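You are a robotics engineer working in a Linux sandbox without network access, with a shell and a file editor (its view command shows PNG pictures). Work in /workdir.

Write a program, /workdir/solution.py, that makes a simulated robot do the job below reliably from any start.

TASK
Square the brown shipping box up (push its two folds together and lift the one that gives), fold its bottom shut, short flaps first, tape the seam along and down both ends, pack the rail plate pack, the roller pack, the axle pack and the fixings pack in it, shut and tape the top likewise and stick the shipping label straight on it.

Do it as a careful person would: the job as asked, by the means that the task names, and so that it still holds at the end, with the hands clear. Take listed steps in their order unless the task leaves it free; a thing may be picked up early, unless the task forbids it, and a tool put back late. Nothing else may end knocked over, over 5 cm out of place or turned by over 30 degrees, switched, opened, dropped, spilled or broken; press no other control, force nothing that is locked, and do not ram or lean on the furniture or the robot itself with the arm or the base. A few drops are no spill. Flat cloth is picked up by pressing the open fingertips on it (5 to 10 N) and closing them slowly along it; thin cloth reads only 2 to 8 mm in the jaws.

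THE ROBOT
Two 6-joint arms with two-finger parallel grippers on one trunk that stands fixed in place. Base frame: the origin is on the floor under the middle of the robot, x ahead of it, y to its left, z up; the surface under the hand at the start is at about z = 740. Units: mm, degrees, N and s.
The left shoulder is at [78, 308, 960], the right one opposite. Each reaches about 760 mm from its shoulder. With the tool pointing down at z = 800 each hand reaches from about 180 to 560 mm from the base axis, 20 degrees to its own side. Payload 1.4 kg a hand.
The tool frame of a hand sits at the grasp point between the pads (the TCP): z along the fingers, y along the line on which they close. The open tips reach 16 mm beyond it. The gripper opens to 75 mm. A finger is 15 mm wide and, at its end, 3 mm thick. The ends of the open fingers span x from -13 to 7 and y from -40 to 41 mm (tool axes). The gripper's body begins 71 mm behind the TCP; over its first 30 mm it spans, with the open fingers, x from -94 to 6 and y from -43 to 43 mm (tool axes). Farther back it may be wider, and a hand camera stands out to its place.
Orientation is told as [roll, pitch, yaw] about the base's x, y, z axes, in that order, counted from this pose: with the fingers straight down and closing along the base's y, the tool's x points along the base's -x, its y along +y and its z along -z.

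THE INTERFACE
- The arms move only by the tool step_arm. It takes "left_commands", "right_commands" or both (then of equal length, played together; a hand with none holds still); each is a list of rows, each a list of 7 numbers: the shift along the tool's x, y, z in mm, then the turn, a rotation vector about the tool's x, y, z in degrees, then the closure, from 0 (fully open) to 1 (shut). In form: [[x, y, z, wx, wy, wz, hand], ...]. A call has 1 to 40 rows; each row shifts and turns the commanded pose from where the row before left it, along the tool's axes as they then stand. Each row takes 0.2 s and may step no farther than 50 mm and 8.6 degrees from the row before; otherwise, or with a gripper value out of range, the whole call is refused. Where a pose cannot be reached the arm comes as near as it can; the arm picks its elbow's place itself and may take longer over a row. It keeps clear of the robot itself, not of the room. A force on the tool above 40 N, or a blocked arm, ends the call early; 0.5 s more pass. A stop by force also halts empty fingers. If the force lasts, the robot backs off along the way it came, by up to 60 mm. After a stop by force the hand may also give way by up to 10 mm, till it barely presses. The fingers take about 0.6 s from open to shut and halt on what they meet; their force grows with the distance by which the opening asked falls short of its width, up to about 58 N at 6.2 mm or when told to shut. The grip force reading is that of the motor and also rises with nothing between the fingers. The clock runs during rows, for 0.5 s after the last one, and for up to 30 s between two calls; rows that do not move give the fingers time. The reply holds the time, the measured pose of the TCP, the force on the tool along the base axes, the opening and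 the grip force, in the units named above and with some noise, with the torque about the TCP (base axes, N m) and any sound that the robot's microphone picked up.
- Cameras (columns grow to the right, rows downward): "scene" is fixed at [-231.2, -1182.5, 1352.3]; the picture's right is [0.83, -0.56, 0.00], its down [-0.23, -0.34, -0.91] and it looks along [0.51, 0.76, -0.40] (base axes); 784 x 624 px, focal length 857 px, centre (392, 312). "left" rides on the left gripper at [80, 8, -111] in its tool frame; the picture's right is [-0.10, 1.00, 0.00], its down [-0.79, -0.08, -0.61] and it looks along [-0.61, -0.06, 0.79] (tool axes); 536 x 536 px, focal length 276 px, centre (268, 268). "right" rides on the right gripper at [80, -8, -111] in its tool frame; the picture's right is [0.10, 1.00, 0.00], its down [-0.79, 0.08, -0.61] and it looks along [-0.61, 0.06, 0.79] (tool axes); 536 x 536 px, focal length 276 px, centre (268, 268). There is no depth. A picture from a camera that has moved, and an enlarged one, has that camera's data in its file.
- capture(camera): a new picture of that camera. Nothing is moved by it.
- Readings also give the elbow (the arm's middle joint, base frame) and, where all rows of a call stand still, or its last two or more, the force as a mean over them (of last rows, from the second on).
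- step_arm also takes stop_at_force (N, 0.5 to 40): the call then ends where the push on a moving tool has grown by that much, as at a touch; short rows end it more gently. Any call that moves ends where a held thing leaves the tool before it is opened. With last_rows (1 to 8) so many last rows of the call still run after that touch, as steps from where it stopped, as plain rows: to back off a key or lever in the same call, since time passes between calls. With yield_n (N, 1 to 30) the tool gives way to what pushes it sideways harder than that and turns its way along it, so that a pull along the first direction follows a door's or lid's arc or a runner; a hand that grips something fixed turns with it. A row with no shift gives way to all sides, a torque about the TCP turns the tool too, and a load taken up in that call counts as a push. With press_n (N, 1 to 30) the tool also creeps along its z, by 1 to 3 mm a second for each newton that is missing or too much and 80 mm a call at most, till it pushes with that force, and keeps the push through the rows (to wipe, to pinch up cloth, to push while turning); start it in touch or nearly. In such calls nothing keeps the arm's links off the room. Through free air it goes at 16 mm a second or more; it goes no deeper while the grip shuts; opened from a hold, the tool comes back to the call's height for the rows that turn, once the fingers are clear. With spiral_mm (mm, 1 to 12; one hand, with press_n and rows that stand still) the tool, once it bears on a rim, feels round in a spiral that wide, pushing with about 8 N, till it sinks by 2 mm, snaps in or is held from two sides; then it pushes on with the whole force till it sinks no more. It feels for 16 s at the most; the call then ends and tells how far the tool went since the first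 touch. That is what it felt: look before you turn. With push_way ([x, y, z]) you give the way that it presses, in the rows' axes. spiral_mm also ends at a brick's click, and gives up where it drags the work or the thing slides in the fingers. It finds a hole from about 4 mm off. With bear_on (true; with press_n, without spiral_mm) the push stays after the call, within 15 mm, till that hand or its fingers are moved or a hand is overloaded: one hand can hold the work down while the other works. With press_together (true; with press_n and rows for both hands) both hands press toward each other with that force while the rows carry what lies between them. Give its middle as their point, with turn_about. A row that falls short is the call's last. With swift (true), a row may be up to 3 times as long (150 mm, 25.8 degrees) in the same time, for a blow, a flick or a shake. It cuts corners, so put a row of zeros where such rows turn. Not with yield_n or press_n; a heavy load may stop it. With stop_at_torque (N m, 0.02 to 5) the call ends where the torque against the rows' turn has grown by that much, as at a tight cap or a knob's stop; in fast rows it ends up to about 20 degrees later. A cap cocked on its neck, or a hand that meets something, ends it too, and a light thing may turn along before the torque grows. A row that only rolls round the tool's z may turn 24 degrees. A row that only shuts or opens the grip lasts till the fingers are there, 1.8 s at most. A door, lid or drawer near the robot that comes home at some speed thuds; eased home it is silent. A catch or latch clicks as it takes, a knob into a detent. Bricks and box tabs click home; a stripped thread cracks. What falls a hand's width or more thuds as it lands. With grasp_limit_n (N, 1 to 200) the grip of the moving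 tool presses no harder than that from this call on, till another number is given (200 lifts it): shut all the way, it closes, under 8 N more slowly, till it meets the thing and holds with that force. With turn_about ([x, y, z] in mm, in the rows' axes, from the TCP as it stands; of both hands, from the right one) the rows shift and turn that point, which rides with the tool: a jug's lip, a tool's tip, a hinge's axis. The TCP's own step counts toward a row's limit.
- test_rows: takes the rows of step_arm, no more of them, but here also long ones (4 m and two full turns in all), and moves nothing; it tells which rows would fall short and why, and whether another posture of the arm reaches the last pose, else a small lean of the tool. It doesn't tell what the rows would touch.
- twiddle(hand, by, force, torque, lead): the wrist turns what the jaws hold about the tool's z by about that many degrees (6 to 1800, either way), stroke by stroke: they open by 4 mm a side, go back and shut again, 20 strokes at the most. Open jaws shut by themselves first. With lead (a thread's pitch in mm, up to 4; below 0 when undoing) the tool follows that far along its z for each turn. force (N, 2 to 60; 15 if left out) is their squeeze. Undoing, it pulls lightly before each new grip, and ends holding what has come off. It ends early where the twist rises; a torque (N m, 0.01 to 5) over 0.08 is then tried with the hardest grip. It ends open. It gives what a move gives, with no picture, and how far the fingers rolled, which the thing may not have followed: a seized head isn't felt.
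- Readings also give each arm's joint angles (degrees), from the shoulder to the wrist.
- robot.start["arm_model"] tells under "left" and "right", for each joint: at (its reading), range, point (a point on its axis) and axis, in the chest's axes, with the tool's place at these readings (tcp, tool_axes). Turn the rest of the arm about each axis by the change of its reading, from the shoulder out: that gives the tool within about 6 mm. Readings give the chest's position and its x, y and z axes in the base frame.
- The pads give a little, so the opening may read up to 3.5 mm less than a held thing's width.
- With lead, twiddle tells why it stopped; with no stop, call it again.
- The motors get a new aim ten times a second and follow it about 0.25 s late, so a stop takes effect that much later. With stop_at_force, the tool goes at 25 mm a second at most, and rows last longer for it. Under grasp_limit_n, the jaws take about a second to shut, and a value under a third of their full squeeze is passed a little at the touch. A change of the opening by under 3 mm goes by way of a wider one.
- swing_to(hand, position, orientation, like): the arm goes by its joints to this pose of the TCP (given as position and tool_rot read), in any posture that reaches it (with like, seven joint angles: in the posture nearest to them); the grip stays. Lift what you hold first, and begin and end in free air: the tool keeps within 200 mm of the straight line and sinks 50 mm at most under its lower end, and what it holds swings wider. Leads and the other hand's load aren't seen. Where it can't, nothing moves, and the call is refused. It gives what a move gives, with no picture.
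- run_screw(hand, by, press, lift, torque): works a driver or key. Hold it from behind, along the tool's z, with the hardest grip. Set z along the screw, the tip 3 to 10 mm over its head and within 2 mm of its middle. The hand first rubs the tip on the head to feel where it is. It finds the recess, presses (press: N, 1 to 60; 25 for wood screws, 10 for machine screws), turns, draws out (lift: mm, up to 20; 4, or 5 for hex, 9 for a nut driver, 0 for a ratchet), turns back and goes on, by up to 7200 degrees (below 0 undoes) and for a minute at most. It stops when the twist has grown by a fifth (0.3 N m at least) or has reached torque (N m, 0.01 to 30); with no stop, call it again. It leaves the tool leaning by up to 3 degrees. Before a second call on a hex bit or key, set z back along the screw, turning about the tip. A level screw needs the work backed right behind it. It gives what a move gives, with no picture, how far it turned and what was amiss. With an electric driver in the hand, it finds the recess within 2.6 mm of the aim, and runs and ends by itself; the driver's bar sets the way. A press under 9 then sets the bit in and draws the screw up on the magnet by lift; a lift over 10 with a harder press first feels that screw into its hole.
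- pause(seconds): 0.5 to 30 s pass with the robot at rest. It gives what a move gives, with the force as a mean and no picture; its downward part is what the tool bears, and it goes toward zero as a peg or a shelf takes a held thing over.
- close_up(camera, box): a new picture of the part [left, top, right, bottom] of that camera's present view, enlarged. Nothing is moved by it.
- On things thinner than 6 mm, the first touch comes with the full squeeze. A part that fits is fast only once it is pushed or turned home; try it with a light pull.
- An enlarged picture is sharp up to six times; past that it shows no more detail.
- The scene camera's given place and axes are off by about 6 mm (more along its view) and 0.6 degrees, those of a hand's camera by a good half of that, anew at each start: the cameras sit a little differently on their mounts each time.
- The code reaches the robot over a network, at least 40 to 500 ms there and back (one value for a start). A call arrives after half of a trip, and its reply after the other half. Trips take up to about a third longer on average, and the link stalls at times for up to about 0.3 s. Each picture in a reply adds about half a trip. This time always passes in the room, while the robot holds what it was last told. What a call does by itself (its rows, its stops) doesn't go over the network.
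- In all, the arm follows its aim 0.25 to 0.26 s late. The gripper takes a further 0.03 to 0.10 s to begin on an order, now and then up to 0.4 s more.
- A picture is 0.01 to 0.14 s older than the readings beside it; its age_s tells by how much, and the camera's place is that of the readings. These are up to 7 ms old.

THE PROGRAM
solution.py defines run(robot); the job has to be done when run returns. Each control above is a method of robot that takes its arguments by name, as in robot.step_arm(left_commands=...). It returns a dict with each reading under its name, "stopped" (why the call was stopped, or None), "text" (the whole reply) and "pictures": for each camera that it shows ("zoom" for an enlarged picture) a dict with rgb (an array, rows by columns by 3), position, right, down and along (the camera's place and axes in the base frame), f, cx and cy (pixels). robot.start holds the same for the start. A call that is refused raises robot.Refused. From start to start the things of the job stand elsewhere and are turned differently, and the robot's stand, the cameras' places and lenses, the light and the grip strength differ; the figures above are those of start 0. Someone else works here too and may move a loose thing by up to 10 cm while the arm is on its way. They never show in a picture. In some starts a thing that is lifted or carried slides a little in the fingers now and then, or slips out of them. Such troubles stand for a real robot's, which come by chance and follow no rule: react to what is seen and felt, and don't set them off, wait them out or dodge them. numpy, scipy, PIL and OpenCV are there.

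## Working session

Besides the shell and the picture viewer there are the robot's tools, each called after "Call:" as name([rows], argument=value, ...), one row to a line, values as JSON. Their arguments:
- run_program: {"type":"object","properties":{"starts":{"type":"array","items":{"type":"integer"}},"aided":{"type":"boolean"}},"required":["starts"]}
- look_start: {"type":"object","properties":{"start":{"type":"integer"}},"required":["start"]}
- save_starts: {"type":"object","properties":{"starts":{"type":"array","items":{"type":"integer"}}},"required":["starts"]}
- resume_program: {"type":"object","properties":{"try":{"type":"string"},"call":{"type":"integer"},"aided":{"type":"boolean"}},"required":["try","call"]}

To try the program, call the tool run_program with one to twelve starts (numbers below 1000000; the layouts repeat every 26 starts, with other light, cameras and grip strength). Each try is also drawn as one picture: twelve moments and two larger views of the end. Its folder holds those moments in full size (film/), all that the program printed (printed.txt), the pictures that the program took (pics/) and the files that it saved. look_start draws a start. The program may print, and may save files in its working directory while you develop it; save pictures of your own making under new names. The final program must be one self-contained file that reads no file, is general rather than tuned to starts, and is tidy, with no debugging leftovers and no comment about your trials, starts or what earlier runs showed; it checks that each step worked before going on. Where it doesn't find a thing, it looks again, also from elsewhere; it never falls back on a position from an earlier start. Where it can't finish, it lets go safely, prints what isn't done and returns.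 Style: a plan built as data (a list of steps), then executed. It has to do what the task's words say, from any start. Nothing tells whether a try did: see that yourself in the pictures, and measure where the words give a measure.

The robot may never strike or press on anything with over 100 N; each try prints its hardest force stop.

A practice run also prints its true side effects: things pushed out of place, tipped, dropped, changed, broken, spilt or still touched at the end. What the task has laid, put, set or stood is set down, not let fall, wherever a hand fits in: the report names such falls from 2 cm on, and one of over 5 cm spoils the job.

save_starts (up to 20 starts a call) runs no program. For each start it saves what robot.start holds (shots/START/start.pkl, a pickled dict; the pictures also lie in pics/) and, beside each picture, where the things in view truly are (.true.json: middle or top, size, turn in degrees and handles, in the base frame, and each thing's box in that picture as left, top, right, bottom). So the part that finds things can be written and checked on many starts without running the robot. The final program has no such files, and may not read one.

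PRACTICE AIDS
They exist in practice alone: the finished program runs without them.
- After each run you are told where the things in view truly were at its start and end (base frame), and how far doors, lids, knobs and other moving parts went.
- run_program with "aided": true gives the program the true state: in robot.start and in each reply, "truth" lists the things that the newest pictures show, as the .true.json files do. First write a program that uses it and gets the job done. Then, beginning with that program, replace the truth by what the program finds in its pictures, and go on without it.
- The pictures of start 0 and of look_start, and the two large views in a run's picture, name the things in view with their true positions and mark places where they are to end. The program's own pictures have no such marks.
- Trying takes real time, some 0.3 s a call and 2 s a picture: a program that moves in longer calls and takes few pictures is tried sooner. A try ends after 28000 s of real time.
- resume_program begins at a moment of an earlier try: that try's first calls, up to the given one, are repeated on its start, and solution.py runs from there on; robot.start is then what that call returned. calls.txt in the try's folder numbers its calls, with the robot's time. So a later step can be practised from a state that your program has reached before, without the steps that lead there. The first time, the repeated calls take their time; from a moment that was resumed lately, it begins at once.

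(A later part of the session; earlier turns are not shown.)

```bash
cd /workdir; ls; wc -l src/*.py dev/*.py
```

```text
dev
pics
runs
shots
solution.py
src
src_old
start0
tmp
  111 src/a_geom.py
  172 src/b_body.py
  161 src/c_rig.py
   24 dev/cal.py
  127 dev/cur_exp.py
   45 dev/fl.py
   71 dev/fl2.py
   22 dev/fl3.py
   48 dev/fl4.py
    8 dev/gun.py
   34 dev/gun2.py
   13 dev/gun3.py
  117 dev/lib0.py
   84 dev/lib1.py
   37 dev/mock.py
   18 dev/montage.py
   21 dev/qt.py
   55 dev/sq.py
   42 dev/vis.py
 1210 total
```

```bash
cd /workdir; cat src/a_geom.py src/b_body.py src/c_rig.py
```

```text
import math

import cv2
import numpy as np
from scipy.optimize import least_squares
from scipy.spatial.transform import Rotation

# ---------------------------------------------------------------- geometry
# Poses are 4 x 4 matrices in the base frame; lengths are mm, angles degrees.

SIDES = ("left", "right")
TABLE = 740.0
EX, EY, EZ = np.eye(3)
TOOL_DOWN = np.diag([-1.0, 1.0, -1.0])


def vec(*values):
    return np.array(values, float)


def norm(v):
    return math.hypot(*v)


def unit(v):
    return np.asarray(v, float) / max(norm(v), 1e-9)


def sin(angle):
    return math.sin(math.radians(angle))


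def cos(angle):
    return math.cos(math.radians(angle))


def heading(v):
    return math.degrees(math.atan2(v[1], v[0]))


def wrap(angle, period=360.0):
    return (angle + period / 2) % period - period / 2


def turn(axis, angle):
    return from_rotvec(unit(axis) * angle)


def from_rotvec(w):
    return cv2.Rodrigues(np.radians(np.asarray(w, float)))[0]


def to_rotvec(rot):
    return np.degrees(Rotation.from_matrix(rot).as_rotvec())


def pose(point=(0, 0, 0), rot=None):
    m = np.eye(4)
    m[:3, 3] = point
    if rot is not None:
        m[:3, :3] = rot
    return m


def small_pose(six):
    return pose(six[:3], from_rotvec(six[3:]))


def flat_pose(x, y, z, yaw):
    return pose((x, y, z), turn(EZ, yaw))


def inverse(m):
    return pose(-m[:3, :3].T @ m[:3, 3], m[:3, :3].T)


def apply(m, points):
    return np.asarray(points, float) @ m[:3, :3].T + m[:3, 3]


def shifted(m, by):
    return pose(m[:3, 3] + by, m[:3, :3])


def blend(a, b, share):
    w = to_rotvec(a[:3, :3].T @ b[:3, :3])
    return pose(a[:3, 3] + share * (b[:3, 3] - a[:3, 3]), a[:3, :3] @ from_rotvec(share * w))


def gap(a, b):
    """Distance and angle between two poses."""
    return norm(a[:3, 3] - b[:3, 3]), norm(to_rotvec(a[:3, :3].T @ b[:3, :3]))


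def tool_axes(along, closing):
    """Tool orientation with the fingers along one direction, closing as nearly as can be along another."""
    z = unit(along)
    y = unit(np.asarray(closing, float) - np.dot(closing, z) * z)
    return np.column_stack([np.cross(y, z), y, z])


def pointing(lean_x, lean_y, roll):
    """Tool pointing down and toward +x and +y by two angles; at roll 0 it closes along x with its camera toward -y."""
    along = unit((math.tan(math.radians(lean_x)), math.tan(math.radians(lean_y)), -1))
    return turn(along, -roll) @ tool_axes(along, -EX)


def ramp(value, at, gives):
    return float(np.interp(value, at, gives))


# ---------------------------------------------------------------- the arms
# Joints: base, shoulder, elbow, wrist pitch, wrist yaw, roll; both arms are counted in the same sense.

ARM_BASE = {"left": vec(60, 300, 960), "right": vec(60, -300, 960)}
SHOULDER_OUT, UPPER_ARM, FOREARM, FOREARM_RISE, WRIST_LINK = 20.0, 264.0, 245.0, 60.0, 74.0
WRIST_IN_TOOL = vec(-44.0, 0.0, -166.3)
TIP = vec(-1, 0, 16)
JOINT_LOW = vec(-148, -88, 2, -88, -88, -118)
JOINT_HIGH = vec(148, 118, 175, 88, 88, 118)
JOINT_ZERO = vec(0, 0, 90, 0, 0, 0)
ARM_CHAIN = [(vec(0, 0, 0), EZ), (vec(SHOULDER_OUT, 0, 0), EY), (vec(0, 0, UPPER_ARM), EY),
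             (vec(FOREARM, 0, FOREARM_RISE), EY), (vec(WRIST_LINK, 0, 0), EZ), (vec(0, 0, 0), EX)]
TOOL_ON_WRIST = pose((166.3, 0, -44.0), np.array([[0, 0, 1.0], [0, 1, 0], [-1, 0, 0]]))
GIVE = np.degrees(1 / vec(80, 80, 80, 10, 10, 10))  # degrees per N m by which a joint trails its command
MOST_LEAD = 88.0  # an arm that trails its command by much more counts as blocked
FLEX = vec(0, 0.03, 0.17, 0.15, 1.0, 1.5)  # degrees per N m by which a link bends, unseen by the readings

# An arm is a set of balls: x, y, z in the tool frame, and radius.
FINGER_BALLS = np.array([(3, 1, 13, 3), (-6, 1, 13, 3), (2, 2, -5, 5), (-22, 2, -5, 5), (0, 6, -25, 8),
                         (-42, 5, -25, 8), (-3, 13, -46, 11), (-48, 13, -46, 11), (-86, 4, -46, 9)], float)
HAND_BALLS = np.array([(-44, 0, -90, 35), (-44, 0, -128, 33), (-44, 0, -166, 37), (-20, 35, -66, 16),
                       (-20, -35, -66, 16), (-68, 35, -66, 16), (-68, -35, -66, 16), (88, 0, -120, 19),
                       (55, 0, -110, 9), (20, 0, -100, 9)], float)
FINGER_COUNT = 2 * len(FINGER_BALLS)
HAND_COUNT = FINGER_COUNT + len(HAND_BALLS)


def solve_joints(tool):
    """Joint angles for a tool pose, given from the arm's base, and how far the arm is from full stretch."""
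    wrist = apply(tool, WRIST_IN_TOOL)
    base = heading(wrist)
    plane = turn(EZ, base)
    along = plane.T @ tool[:3, 2]
    yaw = math.degrees(math.asin(min(1.0, max(-1.0, along[1]))))
    dip = wrap(heading((along[0], -along[2])) - 45) + 45
    out = math.hypot(wrist[0], wrist[1]) - SHOULDER_OUT - WRIST_LINK * cos(dip)
    up = wrist[2] + WRIST_LINK * sin(dip)
    span, fore = math.hypot(out, up), math.hypot(FOREARM, FOREARM_RISE)
    used = min(max(span, 20.0), UPPER_ARM + fore - 0.01)
    inner = math.degrees(math.acos((UPPER_ARM ** 2 + used ** 2 - fore ** 2) / (2 * UPPER_ARM * used)))
    shoulder = heading((up, out)) - inner
    fore_dip = heading((FOREARM, FOREARM_RISE)) - heading(vec(out, up) - UPPER_ARM * vec(sin(shoulder), cos(shoulder)))
    roll_frame = (plane @ turn(EY, dip) @ turn(EZ, yaw)).T @ tool[:3, 1]
    joints = vec(base, shoulder, 90 + fore_dip - shoulder, dip - fore_dip, yaw, heading(roll_frame[1:]))
    return joints, UPPER_ARM + fore - span


def chain(base, joints):
    """Tool pose, and a point and the direction of each joint's axis."""
    m, points, axes = base, [], []
    for (offset, axis), angle in zip(ARM_CHAIN, joints - JOINT_ZERO):
        m = m @ pose(offset, from_rotvec(axis * angle))
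        points.append(m[:3, 3])
        axes.append(m[:3, :3] @ axis)
    return m @ TOOL_ON_WRIST, np.array(points), np.array(axes)


def torques(points, axes, at, force):
    """Torque (N m) about each joint of a force that acts at a point."""
    return np.sum(np.cross(at - points, force) * axes, axis=1) / 1000


def sag(joints):
    """How far the links bend under their own weight."""
    tool, points, axes = chain(np.eye(4), joints)
    masses = [(6, 7, apply(tool, (-38, 0, -95))), (4, 4, points[4]), (3, 6.5, points[3]), (2, 11.5, points[2])]
    total = np.zeros(6)
    for count, weight, at in masses:
        arm = at - points[:count]
        total[:count] += weight * (arm[:, 0] * axes[:count, 1] - arm[:, 1] * axes[:count, 0]) / 1000
    return FLEX * total


class Load:
    """What a hand holds: its weight, and its centre and balls in the tool frame."""

    def __init__(self, weight=0.0, centre=(0, 0, 0), balls=()):
        self.weight, self.centre, self.balls = weight, vec(*centre), np.array(balls, float).reshape(-1, 4)


class Arm:
    """One arm. Its errors are: six joint offsets, the shift and tilt of its base, and those of its camera."""

    def __init__(self, side):
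        self.side, self.outward = side, -1.0 if side == "left" else 1.0
        self.opening, self.load = 75.0, Load()
        self.set_errors(np.zeros(18))

    def set_errors(self, errors):
        self.errors = errors
        self.base = pose(ARM_BASE[self.side]) @ small_pose(errors[6:12])

    def joints(self, tool):
        return solve_joints(inverse(self.base) @ tool)[0]

    def tool(self, joints):
        return chain(self.base, joints)[0]

    def true_pose(self, read):
        joints = solve_joints(shifted(read, -ARM_BASE[self.side]))[0] + self.errors[:6]
        return self.tool(joints + sag(joints))

    def read_pose(self, true):
        joints = self.joints(true)
        return chain(pose(ARM_BASE[self.side]), joints - sag(joints) - self.errors[:6])[0]

    def strain(self, tool, force, at):
        """The joint angles at a pose, and their torques when a point of the tool exerts a force."""
        joints = self.joints(tool)
        _, points, axes = chain(self.base, joints)
        return joints, torques(points, axes, apply(tool, at), np.asarray(force, float))

    def pressing(self, tool, force, at=TIP):
        """The pose to ask for so that the soft arm, standing at the tool pose, exerts a force with one of its points."""
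        joints, torque = self.strain(tool, force, at)
        lead = (GIVE + FLEX) * torque
        return self.tool(joints + lead / max(1.0, gap(tool, self.tool(joints + lead))[0] / MOST_LEAD))

    def bent(self, tool, force, at=TIP):
        """Where the tool really is when exerting a force bends the links."""
        joints, torque = self.strain(tool, force, at)
        return self.tool(joints - FLEX * torque)

    def shape(self, tool, opening=None):
        """The balls of the arm (fingers, hand, links, load), and the room left to its limits and to itself."""
        joints, slack = solve_joints(inverse(self.base) @ tool)
        _, points, axes = chain(self.base, joints)
        shoulder, elbow, pitch, wrist = points[1:5]
        finger = FINGER_BALLS + (0, (self.opening if opening is None else opening) / 2, 0, 0)
        hand = np.vstack([np.stack([finger, finger * (1, -1, 1, 1)], axis=1).reshape(-1, 4), HAND_BALLS])
        bend = elbow + turn(axes[1], joints[1] + joints[2] - 90) @ EZ * FOREARM_RISE
        links = [(*(wrist + 72 * axes[4]), 42), (*pitch, 42)]
        links += [(*(pitch + share * (bend - pitch)), 34) for share in (0.25, 0.5, 0.75, 1.0)]
        links += [(*(elbow + share * (shoulder - elbow)), radius)
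                  for share, radius in ((0, 50), (0.3, 38), (0.55, 38), (0.8, 40), (1, 50))]
        balls = np.vstack([moved_balls(tool, hand), links, moved_balls(tool, self.load.balls)])
        carried = np.delete(balls, np.s_[HAND_COUNT:HAND_COUNT + len(links)], axis=0)
        read = joints - self.errors[:6]
        spare = min(np.min(read - JOINT_LOW), np.min(JOINT_HIGH - read), slack / 2, between(carried, np.array(links[-4:])) - 10)
        return balls, float(spare)


# ---------------------------------------------------------------- room
# Everything that is not an arm is a block: a pose and three half sizes.

def moved_balls(frame, balls):
    return np.column_stack([apply(frame, balls[:, :3]), balls[:, 3]])


def between(some, others):
    """Room between two sets of balls."""
    return float(np.min(np.linalg.norm(some[:, None, :3] - others[:, :3], axis=2) - some[:, 3:] - others[:, 3]))


def block(frame, low, high):
    low, high = vec(*low), vec(*high)
    return frame @ pose((low + high) / 2), (high - low) / 2


def clearances(balls, blocks):
    """Room between each ball and the nearest block; below zero inside one."""
    if not blocks:
        return np.full(len(balls), 999.0)
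    frames, halves = np.array([b[0] for b in blocks]), np.array([b[1] for b in blocks])
    beyond = np.abs((balls[None, :, :3] - frames[:, None, :3, 3]) @ frames[:, :3, :3]) - halves[:, None]
    return (np.linalg.norm(np.maximum(beyond, 0), axis=2) + np.minimum(beyond.max(axis=2), 0)).min(axis=0) - balls[:, 3]


TABLE_BLOCK = block(np.eye(4), (-300, -1500, 0), (1500, 1500, TABLE))
STAND_BLOCKS = [block(np.eye(4), (-400, -450, 0), (115, 450, 860)), block(np.eye(4), (-100, -70, 0), (70, 70, 1700))]


# ---------------------------------------------------------------- moving

class Trouble(Exception):
    """A step did not go as it should."""


class Rig:
    """Moves the arms. Poses given to it and by it are true ones; it turns them into what the motors read."""

    def __init__(self, robot):
        self.robot, self.reply = robot, robot.pause(seconds=0.5)
        self.left, self.right = self.arms = Arm("left"), Arm("right")
        self.command, self.aim, self.squeeze = {}, {}, {}
        for arm in self.arms:
            arm.opening = self.width(arm)
            self.squeeze[arm] = self.reply[arm.side + "_finger_force"] > 8
            self.take_over(arm)

    def other(self, arm):
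        return self.right if arm is self.left else self.left

    def read(self, arm):
        roll, pitch, yaw = self.reply[arm.side + "_tool_rot"]
        return pose(self.reply[arm.side + "_position"], turn(EZ, yaw) @ turn(EY, pitch) @ turn(EX, roll) @ TOOL_DOWN)

    def at(self, arm):
        tool = arm.true_pose(self.read(arm))
        return arm.bent(tool, arm.load.weight * EZ, arm.load.centre) if arm.load.weight else tool

    def tip(self, arm):
        return apply(self.at(arm), TIP)

    def force(self, arm):
        return vec(*self.reply[arm.side + "_wrist_force"])

    def width(self, arm):
        return self.reply[arm.side + "_width"]

    def take_over(self, arm):
        self.command[arm], self.aim[arm] = self.read(arm), self.at(arm)

    def wait(self, seconds):
        self.reply = self.robot.pause(seconds=seconds)

    def rows(self, arm, poses):
        """Rows that lead an arm through poses, and the last command."""
        before, rows = self.command[arm], []
        closure = 1.0 if self.squeeze[arm] else min(1.0, max(0.0, 1 - arm.opening / 75))
        for tool in poses:
            if arm.load.weight:
                tool = arm.pressing(tool, arm.load.weight * EZ, arm.load.centre)
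            step = inverse(before) @ arm.read_pose(tool)
            six = np.append(step[:3, 3], to_rotvec(step[:3, :3]))
            six /= max(1.0, norm(six[:3]) / 49.5, norm(six[3:]) / 8.5)
            rows.append([float(value) for value in six] + [closure])
            before = before @ small_pose(six)
        return rows, before

    def in_steps(self, paths, speed, spin):
        """The paths of the arms, cut into equally many rows."""
        paths = {arm: [self.aim[arm]] + (path if isinstance(path, list) else [path]) for arm, path in paths.items()}
        length = max(len(path) for path in paths.values())
        paths = {arm: path + path[-1:] * (length - len(path)) for arm, path in paths.items()}
        fine = {arm: [] for arm in paths}
        for i in range(1, length):
            gaps = np.max([gap(path[i - 1], path[i]) for path in paths.values()], axis=0)
            count = max(1, math.ceil(max(gaps / (0.2 * speed, 0.2 * spin))))
            for arm, path in paths.items():
                fine[arm] += [blend(path[i - 1], path[i], (k + 1) / count) for k in range(count)]
        return fine

    def move(self, paths, speed=100.0, spin=30.0, rest=0, **options):
        """Leads arms along straight lines through poses; paths maps each arm to a pose or a list of them."""
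        fine = {arm: path + path[-1:] * rest for arm, path in self.in_steps(paths, speed, spin).items()}
        for first in range(0, max(len(path) for path in fine.values()), 40):
            commands = {}
            for arm, path in fine.items():
                commands[arm.side + "_commands"], self.command[arm] = self.rows(arm, path[first:first + 40])
                self.aim[arm] = path[first:first + 40][-1]
            self.reply = self.robot.step_arm(**commands, **options)
            if self.reply["stopped"] or "out of reach" in self.reply["text"]:
                for arm in fine:
                    self.take_over(arm)
                raise Trouble(self.reply["stopped"] or "a pose was out of reach")

    def jaws(self, arm, opening, rest=2):
        arm.opening, self.squeeze[arm] = opening, False
        self.move({arm: self.aim[arm]}, rest=rest)

    def grip(self, arm, force):
        """Shuts the jaws on something and tells their width."""
        self.squeeze[arm] = True
        self.move({arm: self.aim[arm]}, rest=4, grasp_limit_n=force)
        arm.opening = self.width(arm)
        return arm.opening

    def settle(self, arm, goal):
        """Makes up for what a free hand trails by; returns that correction, to be put before later poses."""
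        trim = goal @ inverse(self.at(arm)) @ self.aim[arm] @ inverse(goal)
        if gap(trim @ goal, goal)[0] > 25:
            raise Trouble("a hand is held back by something")
        self.move({arm: trim @ goal}, speed=40, rest=1)
        return trim

    def room(self, arm, tool, blocks, others=None):
        """The least room that an arm has at a pose."""
        balls, spare = arm.shape(tool)
        room = min(4 * spare, clearances(balls, blocks).min())
        return room if others is None else min(room, between(balls, others) - 15)

    def route(self, arm, goal, blocks, margin=18.0):
        """Poses on a free way to a goal, or None."""
        others = self.other(arm).shape(self.at(self.other(arm)))[0]
        ends = [self.aim[arm], goal]
        rooms = [self.room(arm, end, blocks, others) for end in ends]
        if rooms[1] < 0:
            return None

        def roomy(tool):
            room = self.room(arm, tool, blocks, others)
            return room >= margin or any(room >= there - 3 + 0.15 * np.dot(gap(tool, end), (1, 2)) for end, there in zip(ends, rooms))

        def spread(a, b):
            return [a + (b - a) * share for share in np.linspace(0, 1, int(np.max(np.abs(b - a) * (3, 3, 3, 2, 2, 1)) / 7) + 2)[1:]]

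        def free(a, b):
            points = spread(a, b)
            return all(roomy(arm.tool(joints)) for joints in points[::-4] + points)

        trees = [[[arm.joints(end)]] for end in ends]
        chance = np.random.default_rng(0)
        for attempt in range(-1, 240):
            side = attempt % 2
            way = trees[side][0]
            if attempt >= 0:
                way = trees[side][0 if attempt < 8 else chance.integers(len(trees[side]))]
                tool = arm.tool(way[-1])
                if attempt < 8:
                    step = arm.joints(shifted(tool, (60 * EZ, 130 * EZ, -70 * tool[:3, 2], 200 * EZ - 60 * EX)[attempt // 2]))
                else:
                    step = way[-1] + chance.uniform(0, 0.6) * (trees[1 - side][0][0] - way[-1]) + chance.normal(0, 18, 6) - (0, 10, 0, 0, 0, 0)
                if not free(way[-1], step):
                    continue
                way = way + [step]
                trees[side].append(way)
            for rest in sorted(trees[1 - side], key=lambda other: norm(other[-1] - way[-1]))[:3]:
                if free(way[-1], rest[-1]):
                    whole = rest + way[::-1] if side else way + rest[::-1]
                    return [arm.tool(joints) for a, b in zip(whole, whole[1:]) for joints in spread(a, b)]
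        return None

    def travel(self, arm, goal, blocks, opening=None, speed=220.0):
        """Takes one arm through free air to a pose."""
        if opening is not None:
            arm.opening, self.squeeze[arm] = opening, False
        way = self.route(arm, goal, blocks) or self.route(arm, goal, blocks, margin=6.0)
        if way is None:
            raise Trouble("there is no free way for the %s arm" % arm.side)
        self.move({arm: way}, speed=speed, spin=40, rest=1)
```

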